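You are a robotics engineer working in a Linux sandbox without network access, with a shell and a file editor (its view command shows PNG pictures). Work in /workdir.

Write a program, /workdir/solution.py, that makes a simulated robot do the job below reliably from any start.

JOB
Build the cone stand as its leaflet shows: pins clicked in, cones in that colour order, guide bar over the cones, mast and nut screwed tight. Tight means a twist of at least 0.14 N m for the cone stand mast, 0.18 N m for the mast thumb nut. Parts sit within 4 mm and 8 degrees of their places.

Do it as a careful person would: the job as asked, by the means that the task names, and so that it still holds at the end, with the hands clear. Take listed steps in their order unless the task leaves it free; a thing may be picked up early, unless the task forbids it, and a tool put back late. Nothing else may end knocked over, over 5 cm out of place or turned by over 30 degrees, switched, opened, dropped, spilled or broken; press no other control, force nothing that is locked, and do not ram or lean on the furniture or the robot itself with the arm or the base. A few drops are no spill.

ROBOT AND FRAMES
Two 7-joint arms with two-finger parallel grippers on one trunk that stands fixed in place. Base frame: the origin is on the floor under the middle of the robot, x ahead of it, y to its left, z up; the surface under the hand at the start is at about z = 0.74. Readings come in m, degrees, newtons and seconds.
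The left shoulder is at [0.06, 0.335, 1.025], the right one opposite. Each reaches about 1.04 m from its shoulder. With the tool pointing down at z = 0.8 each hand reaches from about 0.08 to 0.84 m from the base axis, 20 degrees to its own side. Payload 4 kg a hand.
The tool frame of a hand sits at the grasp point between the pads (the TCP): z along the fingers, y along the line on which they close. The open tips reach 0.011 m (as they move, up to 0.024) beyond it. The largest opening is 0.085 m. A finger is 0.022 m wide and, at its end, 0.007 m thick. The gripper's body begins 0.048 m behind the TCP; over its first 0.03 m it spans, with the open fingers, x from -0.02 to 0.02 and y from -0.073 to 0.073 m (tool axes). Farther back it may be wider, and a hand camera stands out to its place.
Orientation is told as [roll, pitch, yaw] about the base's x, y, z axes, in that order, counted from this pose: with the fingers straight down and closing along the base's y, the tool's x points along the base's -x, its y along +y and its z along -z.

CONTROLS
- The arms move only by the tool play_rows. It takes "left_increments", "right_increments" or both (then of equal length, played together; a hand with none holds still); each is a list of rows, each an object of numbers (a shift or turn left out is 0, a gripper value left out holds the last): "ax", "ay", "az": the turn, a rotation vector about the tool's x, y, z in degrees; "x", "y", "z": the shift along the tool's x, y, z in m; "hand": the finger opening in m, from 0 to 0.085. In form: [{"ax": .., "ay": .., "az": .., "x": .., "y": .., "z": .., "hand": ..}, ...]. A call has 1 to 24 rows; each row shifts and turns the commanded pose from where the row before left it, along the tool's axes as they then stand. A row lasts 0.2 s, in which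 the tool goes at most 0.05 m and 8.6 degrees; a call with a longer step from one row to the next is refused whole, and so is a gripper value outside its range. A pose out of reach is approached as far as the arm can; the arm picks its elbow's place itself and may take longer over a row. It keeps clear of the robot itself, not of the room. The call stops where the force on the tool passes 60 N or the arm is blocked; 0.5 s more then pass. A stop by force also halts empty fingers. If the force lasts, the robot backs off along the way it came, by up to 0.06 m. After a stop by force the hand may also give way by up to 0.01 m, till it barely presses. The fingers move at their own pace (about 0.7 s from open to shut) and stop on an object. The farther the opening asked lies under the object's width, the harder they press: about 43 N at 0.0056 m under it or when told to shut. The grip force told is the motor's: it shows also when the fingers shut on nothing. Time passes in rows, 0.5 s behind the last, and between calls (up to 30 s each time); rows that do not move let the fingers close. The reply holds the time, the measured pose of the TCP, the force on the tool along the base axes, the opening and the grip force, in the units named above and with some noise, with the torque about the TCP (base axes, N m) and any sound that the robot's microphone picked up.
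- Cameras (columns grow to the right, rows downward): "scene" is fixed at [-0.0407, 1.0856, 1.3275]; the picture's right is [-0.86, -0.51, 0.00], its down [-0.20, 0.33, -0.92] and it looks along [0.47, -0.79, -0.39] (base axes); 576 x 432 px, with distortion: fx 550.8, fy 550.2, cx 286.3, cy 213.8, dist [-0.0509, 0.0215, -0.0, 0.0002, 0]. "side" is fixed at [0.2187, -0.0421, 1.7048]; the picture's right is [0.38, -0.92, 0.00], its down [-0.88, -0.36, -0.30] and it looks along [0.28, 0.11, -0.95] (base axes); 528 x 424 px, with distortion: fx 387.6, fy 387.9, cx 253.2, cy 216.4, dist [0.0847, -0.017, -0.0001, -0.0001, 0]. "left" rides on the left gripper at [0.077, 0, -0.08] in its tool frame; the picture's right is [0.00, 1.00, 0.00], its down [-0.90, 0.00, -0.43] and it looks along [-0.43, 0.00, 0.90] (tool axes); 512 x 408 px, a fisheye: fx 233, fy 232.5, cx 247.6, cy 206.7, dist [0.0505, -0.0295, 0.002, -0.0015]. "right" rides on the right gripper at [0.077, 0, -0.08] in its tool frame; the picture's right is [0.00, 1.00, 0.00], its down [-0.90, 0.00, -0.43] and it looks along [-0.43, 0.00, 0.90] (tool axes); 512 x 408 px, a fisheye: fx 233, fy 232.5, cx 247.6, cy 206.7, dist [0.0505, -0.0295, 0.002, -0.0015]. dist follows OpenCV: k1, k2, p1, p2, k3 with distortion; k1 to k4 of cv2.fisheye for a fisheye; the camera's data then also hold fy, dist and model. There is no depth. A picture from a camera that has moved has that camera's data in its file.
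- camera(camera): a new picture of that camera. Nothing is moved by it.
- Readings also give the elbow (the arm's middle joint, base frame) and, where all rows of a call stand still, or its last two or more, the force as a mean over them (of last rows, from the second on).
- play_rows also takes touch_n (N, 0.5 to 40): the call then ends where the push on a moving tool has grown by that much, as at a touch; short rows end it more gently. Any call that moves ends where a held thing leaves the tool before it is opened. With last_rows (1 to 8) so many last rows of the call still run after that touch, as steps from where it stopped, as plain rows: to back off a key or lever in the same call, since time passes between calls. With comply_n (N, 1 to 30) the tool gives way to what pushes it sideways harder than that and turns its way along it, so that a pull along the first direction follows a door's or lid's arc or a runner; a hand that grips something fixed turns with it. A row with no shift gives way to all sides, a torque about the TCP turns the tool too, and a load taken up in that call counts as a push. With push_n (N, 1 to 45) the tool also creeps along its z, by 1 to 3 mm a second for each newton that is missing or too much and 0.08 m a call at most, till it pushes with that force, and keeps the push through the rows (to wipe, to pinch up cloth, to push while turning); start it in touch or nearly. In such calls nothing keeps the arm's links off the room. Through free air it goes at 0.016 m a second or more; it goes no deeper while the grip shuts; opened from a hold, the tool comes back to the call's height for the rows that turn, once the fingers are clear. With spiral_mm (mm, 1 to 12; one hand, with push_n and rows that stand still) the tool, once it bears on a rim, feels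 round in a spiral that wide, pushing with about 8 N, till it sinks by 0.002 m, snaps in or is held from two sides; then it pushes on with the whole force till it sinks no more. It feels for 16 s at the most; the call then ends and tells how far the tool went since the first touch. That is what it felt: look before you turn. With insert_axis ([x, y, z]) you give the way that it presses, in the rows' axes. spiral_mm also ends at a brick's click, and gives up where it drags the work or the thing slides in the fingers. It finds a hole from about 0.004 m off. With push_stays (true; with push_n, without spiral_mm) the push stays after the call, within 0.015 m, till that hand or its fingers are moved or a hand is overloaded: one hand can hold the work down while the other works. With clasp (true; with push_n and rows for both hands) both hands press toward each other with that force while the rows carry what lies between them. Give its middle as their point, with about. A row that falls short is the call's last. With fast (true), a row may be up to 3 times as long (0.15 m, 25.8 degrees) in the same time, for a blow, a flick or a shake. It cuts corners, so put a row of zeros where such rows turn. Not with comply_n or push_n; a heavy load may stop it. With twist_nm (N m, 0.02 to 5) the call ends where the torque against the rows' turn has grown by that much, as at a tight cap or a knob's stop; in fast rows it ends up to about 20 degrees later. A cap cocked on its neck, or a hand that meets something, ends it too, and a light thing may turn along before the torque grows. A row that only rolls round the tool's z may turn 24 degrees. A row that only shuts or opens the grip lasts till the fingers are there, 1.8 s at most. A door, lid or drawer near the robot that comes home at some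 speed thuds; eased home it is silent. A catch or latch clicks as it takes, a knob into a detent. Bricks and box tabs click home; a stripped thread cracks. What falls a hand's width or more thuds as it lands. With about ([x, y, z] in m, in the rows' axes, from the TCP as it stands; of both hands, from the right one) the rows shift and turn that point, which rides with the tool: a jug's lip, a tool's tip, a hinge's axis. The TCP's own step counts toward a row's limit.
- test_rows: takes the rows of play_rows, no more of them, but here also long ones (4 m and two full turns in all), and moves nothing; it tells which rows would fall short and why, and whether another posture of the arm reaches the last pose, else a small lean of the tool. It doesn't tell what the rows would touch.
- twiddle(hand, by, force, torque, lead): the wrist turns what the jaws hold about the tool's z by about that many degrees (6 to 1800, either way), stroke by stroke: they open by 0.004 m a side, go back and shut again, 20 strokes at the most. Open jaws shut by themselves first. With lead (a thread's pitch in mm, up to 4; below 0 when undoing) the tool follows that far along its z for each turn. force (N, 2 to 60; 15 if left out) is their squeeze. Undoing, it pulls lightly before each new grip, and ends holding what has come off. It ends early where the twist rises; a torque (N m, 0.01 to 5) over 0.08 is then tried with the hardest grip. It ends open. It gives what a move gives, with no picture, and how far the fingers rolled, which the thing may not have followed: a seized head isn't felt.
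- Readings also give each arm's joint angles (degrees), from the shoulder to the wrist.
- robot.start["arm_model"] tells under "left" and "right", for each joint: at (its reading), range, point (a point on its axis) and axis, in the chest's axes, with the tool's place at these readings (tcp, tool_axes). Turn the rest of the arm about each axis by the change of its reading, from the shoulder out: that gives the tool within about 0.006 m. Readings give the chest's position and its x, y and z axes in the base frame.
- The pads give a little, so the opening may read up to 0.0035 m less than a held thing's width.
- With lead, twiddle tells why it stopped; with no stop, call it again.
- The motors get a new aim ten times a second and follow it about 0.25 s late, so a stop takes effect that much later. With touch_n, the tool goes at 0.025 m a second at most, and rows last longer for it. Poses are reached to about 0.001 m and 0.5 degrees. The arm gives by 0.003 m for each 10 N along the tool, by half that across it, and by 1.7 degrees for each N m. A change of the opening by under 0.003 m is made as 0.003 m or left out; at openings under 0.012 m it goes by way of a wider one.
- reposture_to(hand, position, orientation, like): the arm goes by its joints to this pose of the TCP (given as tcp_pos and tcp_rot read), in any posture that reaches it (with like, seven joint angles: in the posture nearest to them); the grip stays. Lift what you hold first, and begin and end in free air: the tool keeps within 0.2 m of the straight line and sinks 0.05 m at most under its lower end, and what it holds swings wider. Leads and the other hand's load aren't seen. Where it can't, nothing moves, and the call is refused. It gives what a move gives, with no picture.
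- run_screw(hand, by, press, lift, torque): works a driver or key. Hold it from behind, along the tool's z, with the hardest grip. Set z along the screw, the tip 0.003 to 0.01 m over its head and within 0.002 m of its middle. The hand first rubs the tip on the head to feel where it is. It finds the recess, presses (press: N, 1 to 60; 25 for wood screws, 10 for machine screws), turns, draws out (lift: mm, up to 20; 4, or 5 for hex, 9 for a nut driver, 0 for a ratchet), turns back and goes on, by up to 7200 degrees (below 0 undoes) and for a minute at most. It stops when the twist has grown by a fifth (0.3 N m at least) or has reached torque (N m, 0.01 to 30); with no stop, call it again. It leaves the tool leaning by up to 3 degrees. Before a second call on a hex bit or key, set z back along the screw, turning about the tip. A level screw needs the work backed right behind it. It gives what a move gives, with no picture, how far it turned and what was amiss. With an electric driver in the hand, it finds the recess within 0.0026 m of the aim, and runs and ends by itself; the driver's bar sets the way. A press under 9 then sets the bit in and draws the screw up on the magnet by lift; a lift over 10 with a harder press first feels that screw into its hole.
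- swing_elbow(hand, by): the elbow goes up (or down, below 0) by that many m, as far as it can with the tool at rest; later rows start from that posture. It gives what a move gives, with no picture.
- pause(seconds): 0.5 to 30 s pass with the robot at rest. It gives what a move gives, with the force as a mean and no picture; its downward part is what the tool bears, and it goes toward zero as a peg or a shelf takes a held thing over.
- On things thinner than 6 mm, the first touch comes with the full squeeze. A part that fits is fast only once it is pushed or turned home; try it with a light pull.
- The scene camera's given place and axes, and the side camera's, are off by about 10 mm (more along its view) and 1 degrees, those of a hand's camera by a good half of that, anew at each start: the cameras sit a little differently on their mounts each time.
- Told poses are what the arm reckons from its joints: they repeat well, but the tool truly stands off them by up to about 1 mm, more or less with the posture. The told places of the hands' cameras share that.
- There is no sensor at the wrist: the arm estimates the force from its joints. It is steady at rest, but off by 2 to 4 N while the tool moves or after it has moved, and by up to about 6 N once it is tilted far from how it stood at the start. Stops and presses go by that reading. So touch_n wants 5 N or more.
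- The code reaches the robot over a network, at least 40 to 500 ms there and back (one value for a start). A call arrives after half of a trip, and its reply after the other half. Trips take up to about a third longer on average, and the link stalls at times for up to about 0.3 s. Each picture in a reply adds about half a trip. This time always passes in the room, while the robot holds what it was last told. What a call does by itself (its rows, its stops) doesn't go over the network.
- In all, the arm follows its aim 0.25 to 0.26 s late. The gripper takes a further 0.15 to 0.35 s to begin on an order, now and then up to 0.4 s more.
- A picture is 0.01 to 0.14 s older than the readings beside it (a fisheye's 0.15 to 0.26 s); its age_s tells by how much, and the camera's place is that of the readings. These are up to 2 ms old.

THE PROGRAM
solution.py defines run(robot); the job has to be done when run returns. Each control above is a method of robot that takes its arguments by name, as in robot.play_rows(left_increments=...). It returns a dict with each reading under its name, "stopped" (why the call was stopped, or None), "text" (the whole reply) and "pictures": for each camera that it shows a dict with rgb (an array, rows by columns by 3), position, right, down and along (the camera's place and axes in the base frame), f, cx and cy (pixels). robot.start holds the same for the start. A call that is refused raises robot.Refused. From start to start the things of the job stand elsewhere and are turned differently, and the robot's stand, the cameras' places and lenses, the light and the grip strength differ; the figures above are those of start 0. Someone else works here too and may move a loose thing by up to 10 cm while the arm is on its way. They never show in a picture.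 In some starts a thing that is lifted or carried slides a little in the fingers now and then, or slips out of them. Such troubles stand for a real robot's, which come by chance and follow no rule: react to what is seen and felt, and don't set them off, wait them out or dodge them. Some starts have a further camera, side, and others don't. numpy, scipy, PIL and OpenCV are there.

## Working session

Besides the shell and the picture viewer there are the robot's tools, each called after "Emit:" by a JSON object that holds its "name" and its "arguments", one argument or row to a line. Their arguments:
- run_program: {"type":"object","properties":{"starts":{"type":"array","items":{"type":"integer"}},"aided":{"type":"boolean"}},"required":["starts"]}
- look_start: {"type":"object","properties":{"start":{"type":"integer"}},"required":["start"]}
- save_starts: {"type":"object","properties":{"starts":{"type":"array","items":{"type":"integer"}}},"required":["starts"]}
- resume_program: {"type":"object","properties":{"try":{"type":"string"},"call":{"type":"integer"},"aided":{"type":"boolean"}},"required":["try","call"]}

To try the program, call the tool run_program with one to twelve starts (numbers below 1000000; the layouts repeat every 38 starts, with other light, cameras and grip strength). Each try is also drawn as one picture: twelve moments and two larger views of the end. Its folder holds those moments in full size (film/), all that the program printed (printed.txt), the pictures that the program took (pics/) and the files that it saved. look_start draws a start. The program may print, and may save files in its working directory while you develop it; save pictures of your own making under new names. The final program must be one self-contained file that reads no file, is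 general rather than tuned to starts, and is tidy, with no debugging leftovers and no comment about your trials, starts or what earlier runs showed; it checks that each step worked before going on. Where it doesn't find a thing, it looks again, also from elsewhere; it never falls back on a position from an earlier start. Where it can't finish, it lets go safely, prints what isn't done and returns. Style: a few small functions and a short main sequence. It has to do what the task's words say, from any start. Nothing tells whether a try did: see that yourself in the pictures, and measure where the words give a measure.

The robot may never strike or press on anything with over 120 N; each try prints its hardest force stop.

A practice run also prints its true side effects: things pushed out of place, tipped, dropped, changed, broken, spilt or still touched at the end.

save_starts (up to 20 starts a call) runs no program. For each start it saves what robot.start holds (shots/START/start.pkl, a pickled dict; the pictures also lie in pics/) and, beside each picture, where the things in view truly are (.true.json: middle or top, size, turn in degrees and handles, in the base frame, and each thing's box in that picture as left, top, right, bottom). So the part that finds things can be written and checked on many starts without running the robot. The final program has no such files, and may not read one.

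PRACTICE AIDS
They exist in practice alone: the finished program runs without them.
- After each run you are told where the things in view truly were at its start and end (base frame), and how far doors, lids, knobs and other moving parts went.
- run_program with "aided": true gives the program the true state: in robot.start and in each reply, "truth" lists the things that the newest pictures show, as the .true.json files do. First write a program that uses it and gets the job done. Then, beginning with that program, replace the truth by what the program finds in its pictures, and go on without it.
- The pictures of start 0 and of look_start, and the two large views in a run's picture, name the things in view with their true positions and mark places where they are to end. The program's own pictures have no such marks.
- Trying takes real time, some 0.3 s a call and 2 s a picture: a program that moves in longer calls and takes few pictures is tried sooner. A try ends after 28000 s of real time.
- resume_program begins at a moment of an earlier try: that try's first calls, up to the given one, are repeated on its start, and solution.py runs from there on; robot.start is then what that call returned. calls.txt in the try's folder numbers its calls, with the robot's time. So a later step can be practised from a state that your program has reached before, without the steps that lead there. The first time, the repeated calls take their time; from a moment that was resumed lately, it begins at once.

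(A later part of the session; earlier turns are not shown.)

```bash
cd /workdir; cat src/60_job.py
```

```text
# ---------------------------------------------------------------- the steps

class Job:
    def __init__(self, robot):
        self.hands = [Hand(robot, "left"), Hand(robot, "right")]
        self.scene = Scene(robot)
        for hand in self.hands:
            hand.setbacks = 0

    def travel(self, hand, goal, carried=None):
        """Brings a hand to a pose, with the other hand out of the way."""
        things = [thing for thing in self.scene.things if thing is not carried]
        for other in self.hands:
            if other is not hand and np.linalg.norm(other.pose[:3] - other.rest[:3]) > 0.05:
                other.go(*route(other, other.rest, self.scene.things))
        hand.go(*route(hand, goal, things))

    def survey(self):
        for hand in self.hands:
            hand.go(np.r_[hand.pose[:2], 1.08, hand.pose[3:]])
        self.hands[0].go(self.hands[0].rest * [1, 1, 1, 0, 0] + [0, 0, 0, -130, 0])
        for hand in self.hands[::-1]:
            for view in SURVEY:
                hand.go(np.array(view) * [1, hand.side, 1, hand.side, 1])
                self.scene.look(hand, "survey")
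            if hand.side < 0:
                hand.go(hand.rest)
        self.scene.take_stock()

    def calibrate(self):
        base = self.scene.find("base")
        hand = min(self.hands, key=lambda hand: np.linalg.norm(hand.shoulder - base.pose[:3]))
        balls = hand_balls(hand.opening)
        for turn in (110, 35, -40, -115):
            poses = np.array([np.r_[base.pose[:2] + back * (hand.shoulder[:2] - base.pose[:2]), z,
                                    hand.bearing(base.pose) + turn * hand.side, 0]
                              for z in (0.86, 0.9, 0.94) for back in (0, 0.05, 0.1, 0.15, 0.2)])
            for pose in poses[hand.reaches(poses) & (clearance(poses, balls, self.scene.things) > 0.02)][:1]:
                self.travel(hand, pose)
                self.scene.look(hand, "calibrate")

    def pick(self, hand, thing, grip, lean, heading):
        """Takes the thing and lifts it clear of its seat."""
        self.travel(hand, grasp_pose(thing, grip, heading, lean) + UP * pick_rise(thing, grip))
        hand.grip(grip[3] + SLACK)
        self.scene.confirm(hand, thing)
        hand.go(grasp_pose(thing, grip, heading, lean) + UP * (thing.height - grip[2] + 0.008), within=0.001)
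        self.scene.confirm(hand, thing)
        if grip[4] is not None:
            heading += (thing.pose[3] + grip[4] - heading + 180) % 360 - 180
        pose = grasp_pose(thing, grip, heading, lean)
        if hand.lower(pose + UP * 0.001, touch=8) > 0.004:
            raise Setback(f"the fingers met something at the {thing.kind}")
        hand.go(pose, within=0.0006)
        offset = (thing.pose[:3] - hand.pose[:3]) @ hand.axes
        hand.grip(0)
        if not -0.004 < hand.opening - grip[3] < 0.003:
            raise Setback(f"the fingers missed the {thing.kind} {hand.opening}")
        offset[1] += (pose[:3] - thing.pose[:3]) @ tool_axes(pose)[:, 1] * 0
        balls = thing.balls()
        hand.load = np.c_[(balls[:, :3] - hand.pose[:3]) @ hand.axes, balls[:, 3]]
        self.scene.look(hand, "gripped " + thing.kind, thing)
        hand.move(pose + UP * 0.015, step=0.008)
        hand.go(pose + UP * 0.04)
        self.scene.look(hand, "lifted " + thing.kind, thing)
        return offset

    def bring(self, thing, place, rim):
        """Carries the thing to just over the rim that it meets on its way down to place(); returns the hand and
        the pose in which it will hold the thing there."""
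        rise = rim + 0.012
        plan = plan_transfer(self.hands, thing, place(), rise, self.scene.things)
        if plan[0] > 12:
            self.set_nearer(thing, place(), rise, plan[0])
            plan = plan_transfer(self.hands, thing, place(), rise, self.scene.things)
        if plan[0] == np.inf:
            raise Setback(f"no hand can bring the {thing.kind}")
        _, hand, grip, lean, take, put = plan
        self.scene.note("plan", thing.kind, round(plan[0], 1), hand.name, grip, lean, take, put)
        self.pick(hand, thing, grip, lean, take)
        self.travel(hand, grasp_pose(Thing(thing.kind, place()), grip, put, lean) + UP * rise, thing)
        self.scene.confirm(hand, self.scene.find("base"), thing)
        return hand, grip, grasp_pose(Thing(thing.kind, place()), grip, put, lean)

    def set_nearer(self, thing, goal, rise, direct_cost):
        """Sets the thing down on the table where a hand can better take it to the goal from."""
        others = [other for other in self.scene.things if other is not thing]
        for spot in free_spots(thing, self.scene.things)[:40:4]:
            there = plan_transfer(self.hands, thing, spot, 0.06, others)
            onward = plan_transfer(self.hands, Thing(thing.kind, spot), goal, rise, others)
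            if max(there[0], onward[0]) < min(direct_cost, 14) - 2:
                _, hand, grip, lean, take, put = there
                self.scene.note("relay", thing.kind, spot, hand.name, lean, take, put)
                self.pick(hand, thing, grip, lean, take)
                pose = grasp_pose(Thing(thing.kind, spot), grip, put, lean)
                self.travel(hand, pose + UP * 0.06, thing)
                hand.go(pose + UP * 0.015)
                hand.lower(pose - UP * 0.002)
                self.release(hand, thing, grip, spot)
                return

    def release(self, hand, thing, grip, pose):
        hand.grip(grip[3] + SLACK)
        thing.pose = np.array(pose)
        hand.go(hand.pose + UP * (thing.height - grip[2] + 0.012))

    def insert(self, hand, seated, rim):
        """Lowers the held part to the seated pose; where it lands on the rim, tries a little to each side."""
        hand.go(seated + UP * (rim + 0.004), within=0.0004)
        self.scene.look(hand, "insert", True)
        for number in range(30):
            radius, angle = 0.00075 * np.sqrt(number), 2.4 * number
            aim = seated + np.r_[radius * np.cos(angle), radius * np.sin(angle), 0, 0, 0]
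            if number:
                hand.go(hand.pose * UP + aim * (1 - UP) + UP * 0.002, within=0.0005)
            left = hand.lower(aim - UP * 0.004) - 0.004
            self.scene.note("peck", number, round(left * 1000, 1), hand.force)
            if left < max(rim - 0.003, rim / 2):
                break
        else:
            raise Setback("the part does not find its seat")
        for touch in (8, 12):
            if left > 0.002:
                left = hand.lower(aim - UP * 0.009, touch) - 0.009
                self.scene.note("deeper", touch, round(left * 1000, 1), hand.force)
        return aim

    def fit(self, kind, hole, z, rim):
        """Puts a loose part of this kind on its seat, z over the table, and lets go."""
        base = self.scene.find("base")
        thing = self.scene.find(kind)
        hand, grip, seated = self.bring(thing, lambda: base.place(*hole, z), rim)
        self.insert(hand, seated, rim)
        if kind == "pin":
            self.click(hand)
            z = 0.006
        self.release(hand, thing, grip, base.place(*hole, z))
        thing.fitted = True
        self.scene.look(hand, "fitted " + kind)

    def click(self, hand):
        """Presses the held pin straight down till it snaps in."""
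        start, unloaded, pressed = hand.pose.copy(), hand.force[2], np.zeros(3)
        for _ in range(22):
            shift = np.r_[start[:2] - hand.pose[:2], -0.003]
            hand.shift(shift, np.zeros(3))
            pressed += shift
            self.scene.note("  press", (hand.pose - start)[:3] * 1000, hand.force)
            snapped = "snap" in hand.reply["text"]
            if snapped or hand.force[2] - unloaded > 48:
                break
        hand.shift(*[(UP[:3] * (hand.pose[2] - start[2]) - pressed) / 2] * 2)
        if not snapped:
            self.scene.note("NO SNAP")

    def plan_strokes(self, thing, grip):
        """The hand, lean and first and last heading for the longest strokes round an upright part."""
        others = [other for other in self.scene.things if other is not thing and other.kind != "bar"]
        for lean, least in ((0, 120), (10, 100), (18, 90), (25, 80), (32, 50)):
            for hand in sorted(self.hands, key=lambda hand: np.linalg.norm(hand.shoulder - thing.pose[:3])):
                headings, costs = rate_grasps(hand, thing, grip, lean, 0.012, others)
                headings = headings[(costs < 4) & (abs(headings - hand.bearing(thing.pose)) < 145)]
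                longest = max(np.split(headings, np.flatnonzero(np.diff(headings) > 10) + 1), key=len)
                if len(longest) and longest[-1] - longest[0] >= least:
                    return hand, lean, longest[-1], longest[0]
        raise Setback(f"no hand can turn the {thing.kind}")

    def screw(self, thing, grip, degrees, pitch, tight):
        """Turns the part on by so many degrees, stroke by stroke; if tight, on till its twist stops the hand."""
        hand, lean, first, last = self.plan_strokes(thing, grip)
        self.scene.note("strokes", hand.name, lean, first, last)
        over = thing.height - grip[2] + 0.01
        self.travel(hand, grasp_pose(thing, grip, (first + last) / 2, lean) + UP * over)
        hand.grip(grip[3] + 0.012)
        self.scene.confirm(hand, self.scene.find("base"))
        thing.pose[:2] = self.scene.find("base").place(*MAST_HOLE)[:2]
        hand.lower(grasp_pose(thing, grip, (first + last) / 2, lean))
        turned, stops, foot = 0, 0, thing.pose[2]
        while (stops < 2 and turned < degrees + 720) if tight else turned < degrees - 10:
            start = grasp_pose(thing, grip, first, lean)
            hand.go(start, within=0.0008)
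            hand.grip(0)
            sweep = first - last if tight else min(first - last, degrees - turned)
            if tight:
                sweep = min(sweep, max(degrees - 50 - turned, 60))
            count = int(sweep / (5 if tight and turned > degrees - 60 else 8.4 if lean else 20)) + 1
            stroke = row(turn=-sweep / count * tool_axes(start)[2])
            stopped = hand.play([stroke] * count, about=[0, 0, PAD], twist_nm=0.3)
            done = first - hand.pose[3]
            turned += done
            self.scene.note("  stroke", round(turned), round(done), hand.opening, hand.reply[hand.name + "_grasp_force"], hand.reply[hand.name + "_torque"], bool(stopped), "crack" in hand.reply["text"])
            stops = stops + 1 if stopped and turned > degrees else 0
            thing.pose[2] = foot - pitch * min(turned, degrees) / 360
            hand.grip(grip[3] + 0.012)
            if not lean and done > 20:
                hand.play([row(turn=[0, 0, -done / count])] * count)
            if turned > degrees - 60: self.scene.look(hand, "stroke")
        hand.go(grasp_pose(thing, grip, (first + last) / 2, lean))
        hand.go(hand.pose + UP * over)
        if tight and stops < 2:
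            self.scene.note("NOT FELT TIGHT")

    def square_bar(self):
        """Shuts the jaws round the bar where it should lie, which turns it over the cones."""
        bar = self.scene.find("bar", fitted=True)
        bar.pose = self.scene.find("base").place(*MAST_HOLE, bar.pose[2] - TABLE)
        others = [other for other in self.scene.things if other is not bar]
        options = []
        for hand in self.hands:
            for grip in GRIPS["bar"]:
                for lean in (0, 15, 25, 35):
                    headings, costs = rate_grasps(hand, bar, grip, lean, 0.035, others)
                    options += [(cost + (lean / 22) ** 2, hand, grip, grasp_pose(bar, grip, heading, lean))
                                for heading, cost in zip(headings, costs) if cost < np.inf]
        if not options:
            raise Setback("no hand can reach the guide bar")
        _, hand, grip, pose = min(options, key=lambda option: option[0])
        self.scene.note("square", hand.name, grip, pose)
        self.travel(hand, pose + UP * 0.035)
        hand.grip(0.045)
        self.scene.look(hand, "square")
        hand.lower(pose)
        hand.go(pose, within=0.0005)
        hand.grip(0)
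        hand.grip(0.03)
        hand.go(pose + UP * 0.035)
        self.scene.look(hand, "squared")

    def recover(self):
        for hand in self.hands:
            hand.grip(min(hand.opening + SLACK, 0.085))
            if hand.pose[2] < 1.0:
                hand.shift([0, 0, 0.04])
                self.scene.look(hand, "recover")

    def attempt(self, step, *args):
        for _ in range(4):
            try:
                return step(*args)
            except Setback as setback:
                self.scene.note("SETBACK", setback)
                if "moved" not in str(setback):
                    self.recover()
        raise Setback("gave up")


SURVEY = [(0.42, 0.20, 1.06, -165, 0), (0.55, 0.04, 1.06, -90, 10), (0.66, 0.20, 1.06, -10, 25), (0.42, 0.25, 1.06, 60, 20)]


def run(robot):
    job = Job(robot)
    try:
        job.survey()
        job.calibrate()
        job.attempt(job.fit, "mast", MAST_HOLE, 0.011, 0.005)
        job.attempt(job.screw, job.scene.find("mast", fitted=True), COLLAR, 1450, 0.00125, True)
        for hole in PIN_HOLES:
            job.attempt(job.fit, "pin", hole, 0.0125, 0.0035)
        for hole in PIN_HOLES:
            job.attempt(job.fit, "holder", hole, 0.016, 0.070)
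        for colour, hole in zip(COLOURS, PIN_HOLES):
            job.attempt(job.fit, colour, hole, 0.021, 0.065)
        job.attempt(job.fit, "bar", MAST_HOLE, 0.206, 0.026)
        job.attempt(job.fit, "nut", MAST_HOLE, 0.224, 0.008)
        nut = job.scene.find("nut", fitted=True)
        job.attempt(job.screw, nut, GRIPS["nut"][0], 2040, 0.001, False)
        job.attempt(job.square_bar)
        job.attempt(job.screw, nut, GRIPS["nut"][0], 150, 0.001, True)
        for hand in job.hands:
            job.travel(hand, hand.rest)
    except Setback as setback:
        print("not done:", setback)
```

```bash
cd /workdir; for s in 28 11 15; do echo "=== $s"; grep -v "  stroke" runs/020_start$s/log.txt | cut -c1-210 | sed -n 2,45p; done
```

```text
=== 28
[44] plan mast 2.9 right (0, 0, 0.122, 0.01, None) 35 30.0 30.0
[66] v14 gripped mast: hand [ 0.7 -0.9 24. ] tilt 0 yaw 244 w 0.0099
[68] v15 lifted mast: hand [ 0.3 -1.1 23.6] tilt 0 yaw 243 w 0.0099
[70] v16 confirm base: hand [ 0.1 -0.8 24.1] tilt 0 yaw 244 w 0.0099
[74] v17 insert: hand [ 0.4 -1.  24. ] tilt 0 yaw 244 w 0.0099
[74] peck 0 4.5 [ 1.4 -0.1 -0.9]
[74] peck 1 4.7 [ 1.7  0.4 -0.3]
[74] peck 2 4.6 [ 1.3 -1.7  0.8]
[74] peck 3 4.4 [ 0.1 -0.9  2.3]
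[74] peck 4 4.5 [-0.6 -1.4  0.9]
[74] peck 5 4.3 [-1.1 -1.8  0. ]
[74] peck 6 4.2 [-0.2 -1.8  0. ]
[74] peck 7 3.9 [ 0.2 -0.3 -1.6]
[74] peck 8 3.9 [-1.  -0.3 -0.8]
[74] peck 9 3.9 [ 0.1 -1.6  1.3]
[74] peck 10 3.5 [-0.4 -0.8  0.2]
[74] peck 11 3.5 [-0.6 -1.9  1.4]
[74] peck 12 3.1 [-0.6 -0.8  2.4]
[74] peck 13 3.0 [0.1 0.  1.1]
[74] peck 14 2.8 [-0.1 -0.5  1.2]
[74] peck 15 2.3 [ 1.1 -2.5  0.8]
[74] deeper 8 0.8 [ 0.6 -2.6  0.2]
[143] v18 fitted mast base(0.731,0.104,0.74 y88 t0) mast(0.768,0.156,0.739 y98 t94)
[143] strokes left 10 60.0 -100.0
[279] v20 stroke base(0.731,0.104,0.74 y88 t0) mast(0.768,0.156,0.739 y98 t94)
[291] v21 stroke base(0.731,0.104,0.74 y88 t0) mast(0.768,0.156,0.739 y98 t94)
[300] v22 stroke base(0.731,0.104,0.74 y88 t0) mast(0.768,0.156,0.739 y98 t94)
[308] v23 stroke base(0.731,0.104,0.74 y88 t0) mast(0.768,0.156,0.739 y98 t94)
[317] v24 stroke base(0.731,0.104,0.74 y88 t0) mast(0.768,0.156,0.739 y98 t94)
[326] v25 stroke base(0.731,0.104,0.74 y88 t0) mast(0.768,0.156,0.739 y98 t94)
[337] v26 stroke base(0.731,0.104,0.74 y88 t0) mast(0.768,0.156,0.739 y98 t94)
[347] v27 stroke base(0.731,0.104,0.74 y88 t0) mast(0.768,0.156,0.739 y98 t94)
[355] v28 stroke base(0.731,0.104,0.74 y88 t0) mast(0.768,0.156,0.739 y98 t94)
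[365] v29 stroke base(0.731,0.104,0.74 y88 t0) mast(0.768,0.156,0.739 y98 t94)
[373] v30 stroke base(0.731,0.104,0.74 y88 t0) mast(0.768,0.156,0.739 y98 t94)
[382] v31 stroke base(0.731,0.104,0.74 y88 t0) mast(0.768,0.156,0.739 y98 t94)
[392] v32 stroke base(0.731,0.104,0.74 y88 t0) mast(0.768,0.156,0.739 y98 t94)
[402] v33 stroke base(0.731,0.104,0.74 y88 t0) mast(0.768,0.156,0.739 y98 t94)
[402] NOT FELT TIGHT
[402] plan pin 0.6 left (0, 0, 0.06, 0.012, None) 15 -10.0 -10.0
[414] v36 gripped pin: hand [ 0.1  0.  33.2] tilt 0 yaw 284 w 0.0116
[416] v37 lifted pin: hand [ 1.1 -0.5 33. ] tilt 1 yaw 284 w 0.0116
[419] v38 confirm base: hand [ 1.  -0.4 32.7] tilt 0 yaw 284 w 0.0116
[422] v39 insert: hand [ 0.5  0.2 33. ] tilt 0 yaw 284 w 0.0116
=== 11
[42] plan mast 2.9 left (0, 0, 0.122, 0.01, None) 35 -20.0 -20.0
[59] v14 gripped mast: hand [ 0.  -1.1 24. ] tilt 0 yaw 293 w 0.01
[60] v15 lifted mast: hand [-0.2 -0.3 23. ] tilt 0 yaw 293 w 0.01
[63] v16 confirm base: hand [-0.9 -1.6 24. ] tilt 0 yaw 293 w 0.01
[66] v17 insert: hand [-0.4 -1.8 24.6] tilt 0 yaw 293 w 0.01
[66] peck 0 5.1 [ 2.  -0.9  0.1]
[66] peck 1 5.2 [1.8 0.3 1.8]
[66] peck 2 4.8 [ 1.7 -0.7 -1. ]
[66] peck 3 5.1 [ 2.3  0.4 -0.7]
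[66] peck 4 5.1 [ 1.6 -0.2 -1. ]
[66] peck 5 4.7 [ 1.8 -0.6 -0.2]
[66] peck 6 4.8 [ 1.9 -0.3 -0.3]
[66] peck 7 4.5 [ 1.7 -0.1  0.2]
[66] peck 8 4.7 [ 2.5 -0.3 -0.6]
[66] peck 9 6.3 [ 2.8 -0.1  1.3]
[66] peck 10 5.3 [ 2.3  0.3 -0.4]
[66] peck 11 4.7 [ 2.1 -0.7 -0.9]
[66] peck 12 3.7 [ 2.3 -1.3 -0.9]
[66] peck 13 2.9 [ 2.5  0.1 -2.1]
[66] peck 14 1.7 [ 1.7  0.  -0.8]
[135] v18 fitted mast base(0.729,0.221,0.74 y-82 t0) mast(0.762,0.115,0.732 y-4 t97)
[135] strokes left 18 50.0 -60.0
[294] v20 stroke base(0.729,0.221,0.74 y-82 t0) mast(0.762,0.115,0.732 y-4 t97)
[306] v21 stroke base(0.729,0.221,0.74 y-82 t0) mast(0.762,0.115,0.732 y-4 t97)
[314] v22 stroke base(0.729,0.221,0.74 y-82 t0) mast(0.762,0.115,0.732 y-4 t97)
[325] v23 stroke base(0.729,0.221,0.74 y-82 t0) mast(0.762,0.115,0.732 y-4 t97)
[335] v24 stroke base(0.729,0.221,0.74 y-82 t0) mast(0.762,0.115,0.732 y-4 t97)
[346] v25 stroke base(0.729,0.221,0.74 y-82 t0) mast(0.762,0.115,0.732 y-4 t97)
[356] v26 stroke base(0.729,0.221,0.74 y-82 t0) mast(0.762,0.115,0.732 y-4 t97)
[365] v27 stroke base(0.729,0.221,0.74 y-82 t0) mast(0.762,0.115,0.732 y-4 t97)
[373] v28 stroke base(0.729,0.221,0.74 y-82 t0) mast(0.762,0.115,0.732 y-4 t97)
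[384] v29 stroke base(0.729,0.221,0.74 y-82 t0) mast(0.762,0.115,0.732 y-4 t97)
[395] v30 stroke base(0.729,0.221,0.74 y-82 t0) mast(0.762,0.115,0.732 y-4 t97)
[403] v31 stroke base(0.729,0.221,0.74 y-82 t0) mast(0.762,0.115,0.732 y-4 t97)
[414] v32 stroke base(0.729,0.221,0.74 y-82 t0) mast(0.762,0.115,0.732 y-4 t97)
[423] v33 stroke base(0.729,0.221,0.74 y-82 t0) mast(0.762,0.115,0.732 y-4 t97)
[433] v34 stroke base(0.729,0.221,0.74 y-82 t0) mast(0.762,0.115,0.732 y-4 t97)
[433] NOT FELT TIGHT
[433] plan pin 0.0 left (0, 0, 0.06, 0.012, None) 0 20.0 20.0
[448] v37 gripped pin: hand [-0.6 -0.5 32.5] tilt 1 yaw 254 w 0.012
[450] v38 lifted pin: hand [-0.7 -0.4 32.4] tilt 1 yaw 254 w 0.012
[452] v39 confirm base: hand [-1.4 -0.9 32.4] tilt 0 yaw 253 w 0.0115
[456] v40 insert: hand [-1.  -0.3 32.7] tilt 0 yaw 254 w 0.0115
[456] peck 0 4.8 [0.9 0.4 1. ]
=== 15
[52] plan mast 2.9 right (0, 0, 0.122, 0.01, None) 35 30.0 30.0
[79] v14 gripped mast: hand [ 0.2  2.  23.8] tilt 0 yaw 237 w 0.0101
[82] v15 lifted mast: hand [ 0.6  2.1 24. ] tilt 1 yaw 237 w 0.0101
[86] v16 confirm base: hand [ 1.6  1.6 25.9] tilt 1 yaw 233 w 0.0096
[91] v17 insert: hand [ 1.1  2.1 25.6] tilt 1 yaw 233 w 0.0096
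[91] peck 0 7.0 [1.2 0.4 0.2]
[91] peck 1 6.9 [ 0.  -0.5  0. ]
[91] peck 2 6.7 [ 0.4 -0.6 -0.2]
[91] peck 3 6.6 [0.5 0.6 0.1]
[91] peck 4 6.5 [ 0.1 -0.6  0.6]
[91] peck 5 6.6 [-1.8 -1.4 -0.1]
[91] peck 6 6.5 [ 0.1 -1.5 -0.3]
[91] peck 7 6.3 [-0.4 -1.2  1.5]
[91] peck 8 6.2 [ 0.2 -0.2  0.7]
[91] peck 9 5.8 [-0.4 -1.  -0.3]
[91] peck 10 5.7 [-0.4 -0.6 -1.2]
[91] peck 11 5.7 [0.4 0.1 0.1]
[91] peck 12 5.4 [-0.5  0.4  0.5]
[91] peck 13 5.0 [-1.3 -1.  -0.4]
[91] peck 14 4.9 [ 0.5 -0.6 -0.1]
[91] peck 15 -3.3 [ 0.5 -1.1  0.8]
[188] v18 fitted mast base(0.713,0.127,0.74 y126 t0) mast(0.562,0.017,0.73 y-53 t91)
[188] strokes left 0 120.0 -160.0
[298] v20 stroke base(0.713,0.127,0.74 y126 t0) mast(0.562,0.017,0.73 y-53 t91)
[313] v21 stroke base(0.713,0.127,0.74 y126 t0) mast(0.562,0.017,0.73 y-53 t91)
[325] v22 stroke base(0.713,0.127,0.74 y126 t0) mast(0.562,0.017,0.73 y-53 t91)
[340] v23 stroke base(0.713,0.127,0.74 y126 t0) mast(0.562,0.017,0.73 y-53 t91)
[353] v24 stroke base(0.713,0.127,0.74 y126 t0) mast(0.562,0.017,0.73 y-53 t91)
[367] v25 stroke base(0.713,0.127,0.74 y126 t0) mast(0.562,0.017,0.73 y-53 t91)
[380] v26 stroke base(0.713,0.127,0.74 y126 t0) mast(0.562,0.017,0.73 y-53 t91)
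[392] v27 stroke base(0.713,0.127,0.74 y126 t0) mast(0.562,0.017,0.73 y-53 t91)
[404] v28 stroke base(0.713,0.127,0.74 y126 t0) mast(0.562,0.017,0.73 y-53 t91)
[416] v29 stroke base(0.713,0.127,0.74 y126 t0) mast(0.562,0.017,0.73 y-53 t91)
[429] v30 stroke base(0.713,0.127,0.74 y126 t0) mast(0.562,0.017,0.73 y-53 t91)
[444] v31 stroke base(0.713,0.127,0.74 y126 t0) mast(0.562,0.017,0.73 y-53 t91)
[456] v32 stroke base(0.713,0.127,0.74 y126 t0) mast(0.562,0.017,0.73 y-53 t91)
[472] v33 stroke base(0.713,0.127,0.74 y126 t0) mast(0.562,0.017,0.73 y-53 t91)
[484] v34 stroke base(0.713,0.127,0.74 y126 t0) mast(0.562,0.017,0.73 y-53 t91)
[484] NOT FELT TIGHT
[484] plan pin 0.6 left (0, 0, 0.06, 0.012, None) 15 10.0 30.0
[504] v37 gripped pin: hand [ 0.2  0.5 33.6] tilt 0 yaw 256 w 0.0115
[508] v38 lifted pin: hand [-0.2  0.7 32.2] tilt 0 yaw 257 w 0.0115
[511] v39 confirm base: hand [ 0.7  0.1 32.3] tilt 1 yaw 256 w 0.0115
[517] v40 insert: hand [-0.5  0.5 33.7] tilt 0 yaw 257 w 0.0115
```

```bash
cd /workdir; for r in 019_start0 020_start20 020_start33 020_start5; do echo "=== $r"; grep -E "plan|insert|peck|deeper|SNAP|SETB|MOVED|TIGHT|fitted (pin|mast)" runs/$r/log.txt | cut -c1-120 | awk '/peck/{n++; last=$0; if(n==1)first=$0; next} {if(n){print "   pecks",n,first,"...",last; n=0} print}' | head -34; done
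```

```text
=== 019_start0
[38] plan mast 2.2 left (0, 0, 0.152, 0.01, None) 25 -20.0 -20.0
[44] SETBACK the fingers missed the mast
[53] plan mast 2.2 left (0, 0, 0.152, 0.01, None) 25 -20.0 -20.0
[72] v19 insert: in hand [ 0.7  0.4 53.5] tilt 0 yaw 294 w 0.0127
   pecks 1 [72] peck 0 -0.3 [-4.9  1.6  0.5] ... [72] peck 0 -0.3 [-4.9  1.6  0.5]
[75] v20 fitted mast [('base', [0.639, 0.241], 0.74, 174.0, 0), ('mast', [0.635, 0.204], 0.751, -88.0, 0)]
[174] plan pin 0.0 left (0, 0, 0.06, 0.012, None) 0 -10.0 -10.0
[199] v32 insert: in hand [-1.6  0.  31.6] tilt 0 yaw 284 w 0.0115
   pecks 2 [199] peck 0 3.3 [-0.5  0.9  1.3] ... [199] peck 1 2.5 [1.2 2.5 2. ]
[199] deeper 7 2.5 [0.6 4.2 8.3]
[199] deeper 12 1.6 [-2.   4.1 15.3]
[213] v33 fitted pin [('base', [0.639, 0.241], 0.74, 174.0, 0), ('pin', [0.711, 0.256], 0.746, -87.0, 1)]
[213] plan pin 0.9 left (0, 0, 0.06, 0.012, None) 15 -10.0 -40.0
[233] v38 insert: in hand [ 0.1 -0.7 33.8] tilt 1 yaw 284 w 0.0115
   pecks 1 [233] peck 0 2.2 [-0.9  0.1 -1.5] ... [233] peck 0 2.2 [-0.9  0.1 -1.5]
[233] deeper 7 2.2 [-2.7  1.5  7.2]
[233] deeper 12 1.5 [-3.9  2.3 14.8]
[243] v39 fitted pin [('base', [0.639, 0.241], 0.74, 174.0, 0), ('pin', [0.643, 0.262], 0.746, -117.0, 3)]
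[243] plan pin 0.0 left (0, 0, 0.06, 0.012, None) 0 10.0 10.0
[266] v44 insert: in hand [-1.  -0.1 30.3] tilt 0 yaw 263 w 0.012
   pecks 2 [266] peck 0 5.3 [0.3 0.9 2.5] ... [266] peck 1 2.7 [-2.2  0.6  0.8]
[266] deeper 7 2.7 [-1.8  0.6  1.9]
[266] deeper 12 2.0 [-2.2  0.4 11.8]
[266] deeper 20 0.4 [-3.2  1.1 18.9]
[282] v45 fitted pin [('base', [0.639, 0.241], 0.74, 174.0, 0), ('pin', [0.572, 0.271], 0.746, -88.0, 0)]
[282] plan holder 1.2 left (0, 0, 0.024, 0.025, None) 0 -20.0 -20.0
[302] v50 insert: in hand [-0.1  0.1 11.8] tilt 0 yaw 51 w 0.026
   pecks 1 [302] peck 0 -0.4 [-2.1  0.8  2.7] ... [302] peck 0 -0.4 [-2.1  0.8  2.7]
[308] plan holder 2.7 left (0, 0, 0.024, 0.025, None) 25 -30.0 -30.0
[330] v56 insert: in hand [-1.1 -0.8 16.4] tilt 0 yaw 212 w 0.0253
   pecks 1 [330] peck 0 0.1 [ 1.6 -1.5  3.3] ... [330] peck 0 0.1 [ 1.6 -1.5  3.3]
[336] plan holder 1.2 left (0, 0, 0.024, 0.025, None) 0 10.0 10.0
[346] SETBACK the part slipped out of the fingers
[351] plan holder 1.2 left (0, 0, 0.024, 0.025, None) 0 10.0 10.0
=== 020_start20
[43] plan mast 2.9 left (0, 0, 0.122, 0.01, None) 35 -10.0 -10.0
[70] v17 insert: hand [-0.6 -1.  25.4] tilt 0 yaw 281 w 0.0096
   pecks 1 [70] peck 0 0.9 [ 0.  -0.1  0.2] ... [70] peck 0 0.9 [ 0.  -0.1  0.2]
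[74] v18 fitted mast base(0.759,0.283,0.74 y-94 t0) mast(0.797,0.281,0.751 y-90 t0)
[250] plan pin 0.0 left (0, 0, 0.06, 0.012, None) 0 0.0 0.0
[274] v30 insert: hand [ 0.2 -0.3 30.2] tilt 0 yaw 292 w 0.012
   pecks 1 [274] peck 0 -0.8 [-1.2 -1.1  0.6] ... [274] peck 0 -0.8 [-1.2 -1.1  0.6]
[284] v31 fitted pin base(0.759,0.283,0.74 y-94 t0) pin(0.742,0.355,0.746 y-69 t2)
[284] plan pin 0.7 left (0, 0, 0.06, 0.012, None) 15 20.0 50.0
[306] v37 insert: hand [ 0.7 -1.4 32.9] tilt 1 yaw 252 w 0.012
   pecks 1 [306] peck 0 -1.0 [ 1.5 -1.   0.6] ... [306] peck 0 -1.0 [ 1.5 -1.   0.6]
[316] v38 fitted pin base(0.759,0.283,0.74 y-94 t0) pin(0.737,0.285,0.746 y-56 t1)
[316] plan pin 0.0 left (0, 0, 0.06, 0.012, None) 0 -10.0 -10.0
[338] v44 insert: hand [-0.5 -0.4 30.3] tilt 1 yaw 281 w 0.0115
   pecks 1 [338] peck 0 1.1 [ 0.5 -1.6  0.7] ... [338] peck 0 1.1 [ 0.5 -1.6  0.7]
[352] v45 fitted pin base(0.759,0.283,0.74 y-94 t0) pin(0.733,0.215,0.746 y-89 t1)
[352] plan holder 1.4 left (0, 0, 0.024, 0.025, None) 0 20.0 60.0
[373] v51 insert: hand [-0.6 -0.6 13. ] tilt 0 yaw 352 w 0.0256
   pecks 1 [373] peck 0 -0.4 [ 0.5 -0.3  2.4] ... [373] peck 0 -0.4 [ 0.5 -0.3  2.4]
[380] plan holder 2.7 left (0, 0, 0.024, 0.025, None) 25 -70.0 -70.0
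[406] v58 insert: hand [ 1.3  0.3 15.5] tilt 0 yaw 337 w 0.026
   pecks 1 [406] peck 0 -0.5 [ 1.7 -0.5  0.8] ... [406] peck 0 -0.5 [ 1.7 -0.5  0.8]
[414] plan holder 1.9 left (0, 0, 0.024, 0.025, None) 15 20.0 20.0
[436] v65 insert: hand [ 0.7 -1.1 15.3] tilt 0 yaw 90 w 0.026
   pecks 1 [436] peck 0 0.4 [ 1.4 -3.1  0.1] ... [436] peck 0 0.4 [ 1.4 -3.1  0.1]
[443] plan orange 0.5 left (0, 0, 0.088, 0.022, None) 15 -20.0 -20.0
[465] v72 insert: hand [-0.1 -0.3 52.1] tilt 1 yaw 281 w 0.0216
   pecks 1 [465] peck 0 -0.2 [ 0.3 -0.6 -0.1] ... [465] peck 0 -0.2 [ 0.3 -0.6 -0.1]
[472] plan teal 0.5 left (0, 0, 0.088, 0.022, None) 15 -50.0 -50.0
[478] MOVED teal [   0.594    0.02     0.74  -177.   ] [   0.579   -0.036    0.74  -177.   ] hand [  0.5944   0.0203   0
[478] SETBACK something was moved
[478] plan teal 0.5 left (0, 0, 0.088, 0.022, None) 15 -50.0 -50.0
[500] v81 insert: hand [ 0.8  0.  51.7] tilt 0 yaw 233 w 0.0221
   pecks 1 [500] peck 0 -0.6 [ 1.3 -2.8  0.1] ... [500] peck 0 -0.6 [ 1.3 -2.8  0.1]
=== 020_start33
[46] plan mast 2.9 right (0, 0, 0.122, 0.01, None) 35 40.0 40.0
[69] v17 insert: hand [-0.5 -0.  24.4] tilt 1 yaw 43 w 0.0099
   pecks 1 [69] peck 0 0.3 [ 1.4 -2.5  0.4] ... [69] peck 0 0.3 [ 1.4 -2.5  0.4]
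[74] v18 fitted mast base(0.543,-0.044,0.74 y92 t0) mast(0.506,-0.046,0.751 y83 t0)
[216] plan pin 0.0 left (0, 0, 0.06, 0.012, None) 0 -30.0 -30.0
[244] v32 insert: hand [-0.3  0.  29.9] tilt 0 yaw 113 w 0.0119
   pecks 1 [244] peck 0 -0.4 [2.5 0.5 0.6] ... [244] peck 0 -0.4 [2.5 0.5 0.6]
[254] v33 fitted pin base(0.543,-0.044,0.74 y92 t0) pin(0.568,-0.113,0.746 y78 t0)
[254] plan pin 1.4 left (0, 0, 0.06, 0.012, None) 15 -20.0 -120.0
[275] v39 insert: hand [-0.7 -0.6 33.6] tilt 1 yaw 103 w 0.0116
   pecks 2 [275] peck 0 2.6 [-0.7 -0.6  1.6] ... [275] peck 1 0.6 [ 0.7 -0.4  0.3]
[291] v40 fitted pin base(0.543,-0.044,0.74 y92 t0) pin(0.565,-0.043,0.746 y-17 t0)
[291] plan pin 0.0 left (0, 0, 0.06, 0.012, None) 0 -10.0 -10.0
[310] v46 insert: hand [-1.   0.3 30.7] tilt 0 yaw 93 w 0.0119
   pecks 16 [310] peck 0 3.5 [-0.8  1.2  1.4] ... [310] peck 15 1.7 [ 0.  -1.4  0.2]
[310] NO SNAP
[397] v47 fitted pin base(0.543,-0.044,0.74 y92 t0) pin(0.581,0.018,0.754 y79 t90)
[397] plan holder 1.2 left (0, 0, 0.024, 0.025, None) 0 -40.0 -40.0
[418] v53 insert: hand [ 0.1  0.6 12.5] tilt 0 yaw 350 w 0.0255
   pecks 1 [418] peck 0 -0.3 [ 1.  -0.7  2.5] ... [418] peck 0 -0.3 [ 1.  -0.7  2.5]
[424] plan holder 2.9 left (0, 0, 0.024, 0.025, None) 25 -90.0 -110.0
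[445] v60 insert: hand [ 0.2 -0.9 15.6] tilt 0 yaw 7 w 0.0255
   pecks 1 [445] peck 0 0.2 [-0.1  0.6  1.6] ... [445] peck 0 0.2 [-0.1  0.6  1.6]
[451] plan holder 1.9 left (0, 0, 0.024, 0.025, None) 15 -40.0 -40.0
[474] v67 insert: hand [-0.3 -0.4 15.7] tilt 1 yaw 162 w 0.0261
   pecks 1 [474] peck 0 12.2 [1.1 0.1 0.9] ... [474] peck 0 12.2 [1.1 0.1 0.9]
[474] deeper 8 12.2 [-0.4 -1.1  1.4]
[474] deeper 12 12.1 [ 0.8 -1.2  0.9]
[482] plan orange 0.0 left (0, 0, 0.088, 0.022, None) 0 -20.0 -20.0
[505] v74 insert: hand [-2.2  0.7 50.8] tilt 1 yaw 124 w 0.022
   pecks 1 [505] peck 0 0.6 [-0.4  1.7  3.4] ... [505] peck 0 0.6 [-0.4  1.7  3.4]
[511] plan teal 0.1 left (0, 0, 0.088, 0.022, None) 0 -30.0 -30.0
[530] v81 insert: hand [-0.6  0.5 49.1] tilt 1 yaw 51 w 0.022
   pecks 1 [530] peck 0 0.0 [-0.6  0.6  3.1] ... [530] peck 0 0.0 [-0.6  0.6  3.1]
=== 020_start5
[48] plan mast 2.9 left (0, 0, 0.122, 0.01, None) 35 -20.0 -20.0
[77] v17 insert: hand [ 0.6 -0.1 23. ] tilt 1 yaw 291 w 0.01
   pecks 11 [77] peck 0 3.6 [-1.9  0.1 -1.4] ... [77] peck 10 2.2 [ 1.5  1.5 -1. ]
[77] deeper 8 1.7 [ 1.8  0.8 -0.4]
[135] v18 fitted mast base(0.63,0.173,0.74 y119 t0) mast(0.679,0.095,0.739 y-139 t95)
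[388] NOT FELT TIGHT
[388] plan pin 0.0 left (0, 0, 0.06, 0.012, None) 0 -20.0 -20.0
[416] v39 insert: hand [ 0.1 -0.7 30.1] tilt 0 yaw 291 w 0.0118
   pecks 1 [416] peck 0 0.5 [1.6 0.3 1.3] ... [416] peck 0 0.5 [1.6 0.3 1.3]
[433] v40 fitted pin base(0.63,0.173,0.74 y119 t0) mast(0.679,0.095,0.739 y-139 t95) pin(0.683,0.122,0.746 y-92 t0)
[433] plan pin 1.3 left (0, 0, 0.06, 0.012, None) 15 -20.0 -100.0
[460] v46 insert: hand [ 0.8 -0.3 33.2] tilt 0 yaw 291 w 0.0118
   pecks 1 [460] peck 0 1.4 [0.9 1.4 1.1] ... [460] peck 0 1.4 [0.9 1.4 1.1]
[477] v47 fitted pin base(0.63,0.173,0.74 y119 t0) mast(0.679,0.095,0.739 y-139 t95) pin(0.649,0.183,0.746 y-173 t1)
[477] plan pin 0.0 left (0, 0, 0.06, 0.012, None) 0 -40.0 -40.0
[501] v53 insert: hand [ 0.7  0.6 31.1] tilt 0 yaw 311 w 0.0115
   pecks 1 [501] peck 0 -0.5 [0.  1.5 0.7] ... [501] peck 0 -0.5 [0.  1.5 0.7]
[513] v54 fitted pin base(0.63,0.173,0.74 y119 t0) mast(0.679,0.095,0.739 y-139 t95) pin(0.616,0.244,0.746 y-89 t1)
[513] plan holder 1.2 left (0, 0, 0.024, 0.025, None) 0 -30.0 -30.0
[537] v60 insert: hand [-0.5  0.9 12.6] tilt 0 yaw 129 w 0.0259
   pecks 1 [537] peck 0 14.0 [0.4 0.2 0. ] ... [537] peck 0 14.0 [0.4 0.2 0. ]
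[537] deeper 8 13.9 [ 1.8 -0.1  0. ]
[537] deeper 12 13.7 [ 1.7 -1.  -0.5]
[547] plan holder 2.7 left (0, 0, 0.024, 0.025, None) 25 -90.0 -90.0
[574] v67 insert: hand [-0.7 -0.2 15.3] tilt 0 yaw 122 w 0.0259
   pecks 1 [574] peck 0 -0.1 [ 2.7 -1.  -1.5] ... [574] peck 0 -0.1 [ 2.7 -1.  -1.5]
[582] plan holder 3.9 left (0, 0, 0.024, 0.025, None) 35 -30.0 -30.0
[613] v74 insert: hand [ 0.4  0.7 16.7] tilt 0 yaw 75 w 0.0252
   pecks 1 [613] peck 0 0.1 [1.7 0.6 0.1] ... [613] peck 0 0.1 [1.7 0.6 0.1]
[621] plan orange 0.0 left (0, 0, 0.088, 0.022, None) 0 -30.0 -30.0
[650] v81 insert: hand [ 0.5  0.1 50.3] tilt 0 yaw 222 w 0.0215
   pecks 1 [650] peck 0 13.4 [ 0.4 -0.4 -0.6] ... [650] peck 0 13.4 [ 0.4 -0.4 -0.6]
[650] deeper 8 13.6 [ 0.7 -0.2 -1. ]
[650] deeper 12 13.2 [ 0.2 -0.3 -0.1]
```

```bash
cd /workdir; ls runs | tr '\n' ' '; echo; grep -n "spiral" dev/*.py | cut -c1-220; grep -il "spiral\|felt" runs/*/printed.txt runs/*/calls.txt 2>/dev/null | head -30
```

```text
003_start0 004_start0 005_start0 006_start10 007_start10 008_start10 009_start10 010_start10 011_start0 012_start10 013_start10 014_start10 015_start10 016_start36 017_start10 018_start10 019_start0 019_start20 020_start11 020_start15 020_start20 020_start28 020_start33 020_start5 
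dev/e3.py:11:    r=L.play([{}]*3,push_n=10,spiral_mm=5); brief(r,'left'); tell(L,'mast'); L.snap('a5')
dev/lib0.py:74:        r=A.play([{}]*2,push_n=f,spiral_mm=sp,insert_axis=list(A.R.T@[0,0,-1])); print('spiral',(A.p-[P[0],P[1],z_rim])*1000,A.F,r['time'],extra(r))
runs/013_start10/printed.txt
```

```bash
cd /workdir; cat dev/lib0.py | sed -n 55,100p; for r in 005_start0 006_start10 007_start10 008_start10 009_start10 010_start10 011_start0 012_start10 013_start10 014_start10 015_start10 016_start36; do echo "== $r"; grep -i "spiral\|sank\|sink\|feel" runs/$r/printed.txt | cut -c1-330 | head -5; done; grep -l spiral runs/*/calls.txt
```

```text
def ori(psi,th): return Rot.from_euler('z',psi+180,degrees=True).as_matrix()@rpy(0,th,0)
def extra(r):
    return [l for l in r['text'].split('\n') if not l.startswith(('right','left_','chest','time','left joints'))]
def shift(A,d,n=1,still=0,**k):
    e=A.R.T@np.array(d)/n
    return A.play([dict(x=e[0],y=e[1],z=e[2])]*n+[{}]*still,**k)
def press(A,xy,fmax,dz=0.003,v=True):
    tot=np.zeros(3); z0=A.p[2]
    for i in range(25):
        d=np.r_[xy-A.p[:2],-dz]; tot+=d
        r=shift(A,d,still=1)
        if v: print('  ',(A.p-[*xy,z0])*1000,A.F,A.w,extra(r))
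        if 'snap' in r['text'] or A.F[2]>fmax: break
    shift(A,-tot+[0,0,A.p[2]-z0],2)
    return 'snap' in r['text']
def seek(A,P,z_rim,depth,sp=4,f=8):
    A.go([P[0],P[1],z_rim+0.006]); A.go([P[0],P[1],z_rim+0.005])
    r=A.go([P[0],P[1],z_rim-depth-0.004],step=0.004,touch_n=6)
    if A.p[2]>z_rim-0.002:
        r=A.play([{}]*2,push_n=f,spiral_mm=sp,insert_axis=list(A.R.T@[0,0,-1])); print('spiral',(A.p-[P[0],P[1],z_rim])*1000,A.F,r['time'],extra(r))
    print('depth',(z_rim-A.p[2])*1000)
== 005_start0
== 006_start10
== 007_start10
== 008_start10
== 009_start10
== 010_start10
== 011_start0
== 012_start10
== 013_start10
spiral [-3.0353 -0.9708 -6.4   ] [3.5 1.2 5.8] 260.3 ['the left tool went since the first touch: [-0.0036, -0.0015, -0.0066]']
spiral [-0.4524  2.3998 -5.9   ] [-5.   2.7  8.6] 310.9 ['the left tool went since the first touch: [-0.0007, 0.0025, -0.0055]']
== 014_start10
== 015_start10
== 016_start36
```

```bash
cd /workdir; ls runs/020_start28 | head -20; sed -n 1,12p runs/020_start28/calls.txt | cut -c1-200; grep -n "camera" runs/020_start28/calls.txt | sed -n 15,20p | cut -c1-150; cat dev/show.py; cat dev/cam.py
```

```text
calls.txt
film
film.png
log.txt
pics
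printed.txt
solution.py
v000.pkl
v001.pkl
v002.pkl
v003.pkl
v004.pkl
v005.pkl
v006.pkl
v007.pkl
v008.pkl
v009.pkl
v010.pkl
v011.pkl
v012.pkl
1 1.3 s play_rows
2 2.1 s play_rows
3 4.9 s play_rows
4 6.4 s play_rows
5 6.5 s camera
6 9.4 s play_rows
7 9.5 s camera
8 12.5 s play_rows
9 12.6 s camera
10 15.1 s play_rows
11 15.2 s camera
12 18.9 s play_rows
41:41 65.7 s camera
44:44 67.9 s camera
46:46 70.2 s camera
51:51 73.7 s camera
123:123 143.5 s camera
127:127 154.8 s camera
import sys; sys.path.insert(0,'/workdir/dev')
from cam import *
import glob
# show.py cols scale RUN:n,n,n RUN:n ...   (RUN = e.g. 019_start0)
cols=int(sys.argv[1]); sc=float(sys.argv[2]); ims=[]
for spec in sys.argv[3:]:
    run,ns=spec.split(':')
    for n in ns.split(','):
        v=load(f'/workdir/runs/{run}/'+(f'v{int(n):03d}' if n.isdigit() else n)+'.pkl'); im=v['pic']['rgb']
        im=cv2.resize(im,None,fx=sc,fy=sc,interpolation=cv2.INTER_CUBIC)
        im=(255*(im/255.)**0.75).astype(np.uint8)
        cv2.putText(im,f"{run.split('start')[1]}:{n} {v.get('label','')}",(3,14),0,0.5,(255,255,0),1); ims.append(im)
while len(ims)%cols: ims.append(ims[0]*0)
save('/workdir/tmp/a.png',np.vstack([np.hstack(ims[i:i+cols]) for i in range(0,len(ims),cols)]))
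import numpy as np, cv2, pickle
def project(pic,P):
    P=np.asarray(P,float); d=P-pic['position']
    x,y,z=d@pic['right'],d@pic['down'],d@pic['along']
    k=pic['dist']
    if pic['model']=='fisheye':
        r=np.hypot(x,y)+1e-12; t=np.arctan2(r,z)
        s=t*(1+k[0]*t**2+k[1]*t**4+k[2]*t**6+k[3]*t**8)/r
        u,v=x*s,y*s
    else:
        x,y=x/z,y/z; r2=x*x+y*y; s=1+k[0]*r2+k[1]*r2**2+k[4]*r2**3
        u=x*s+2*k[2]*x*y+k[3]*(r2+2*x*x); v=y*s+k[2]*(r2+2*y*y)+2*k[3]*x*y
    return np.stack([pic['f']*u+pic['cx'],pic['fy']*v+pic['cy']],-1)
def rays(pic,uv):
    uv=np.asarray(uv,float); u=(uv[...,0]-pic['cx'])/pic['f']; v=(uv[...,1]-pic['cy'])/pic['fy']
    k=pic['dist']; r=np.hypot(u,v)+1e-12; t=r.copy()
    if pic['model']=='fisheye':
        for _ in range(12): t=r/(1+k[0]*t**2+k[1]*t**4+k[2]*t**6+k[3]*t**8)
        c=np.stack([u/r*np.sin(t),v/r*np.sin(t),np.cos(t)],-1)
    else:
        for _ in range(12): t=r/(1+k[0]*t**2+k[1]*t**4+k[4]*t**6)
        c=np.stack([u/r*t,v/r*t,np.ones_like(t)],-1); c/=np.linalg.norm(c,axis=-1,keepdims=True)
    return c@np.array([pic['right'],pic['down'],pic['along']])
def onplane(pic,uv,z):
    d=rays(pic,uv); return pic['position']+d*((z-pic['position'][2])/d[...,2])[...,None]
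def sample(pic,P,interp=cv2.INTER_CUBIC):
    uv=project(pic,P).astype(np.float32)
    return cv2.remap(pic['rgb'],uv[...,0],uv[...,1],interp)
def plane(pic,o,a,b,w,h,res):
    """picture of the plane through o (its middle) with right a and down b"""
    U,V=np.meshgrid((np.arange(int(w/res))+.5)*res-w/2,(np.arange(int(h/res))+.5)*res-h/2)
    return sample(pic,np.array(o)+U[...,None]*np.array(a)+V[...,None]*np.array(b))
def save(name,rgb): cv2.imwrite(name,np.ascontiguousarray(rgb[:,:,::-1]))
def load(f): return pickle.load(open(f,'rb'))
```

```bash
cd /workdir; python dev/show.py 2 1.5 020_start28:13,17,39 020_start33:46
```

```text
(no output)
```

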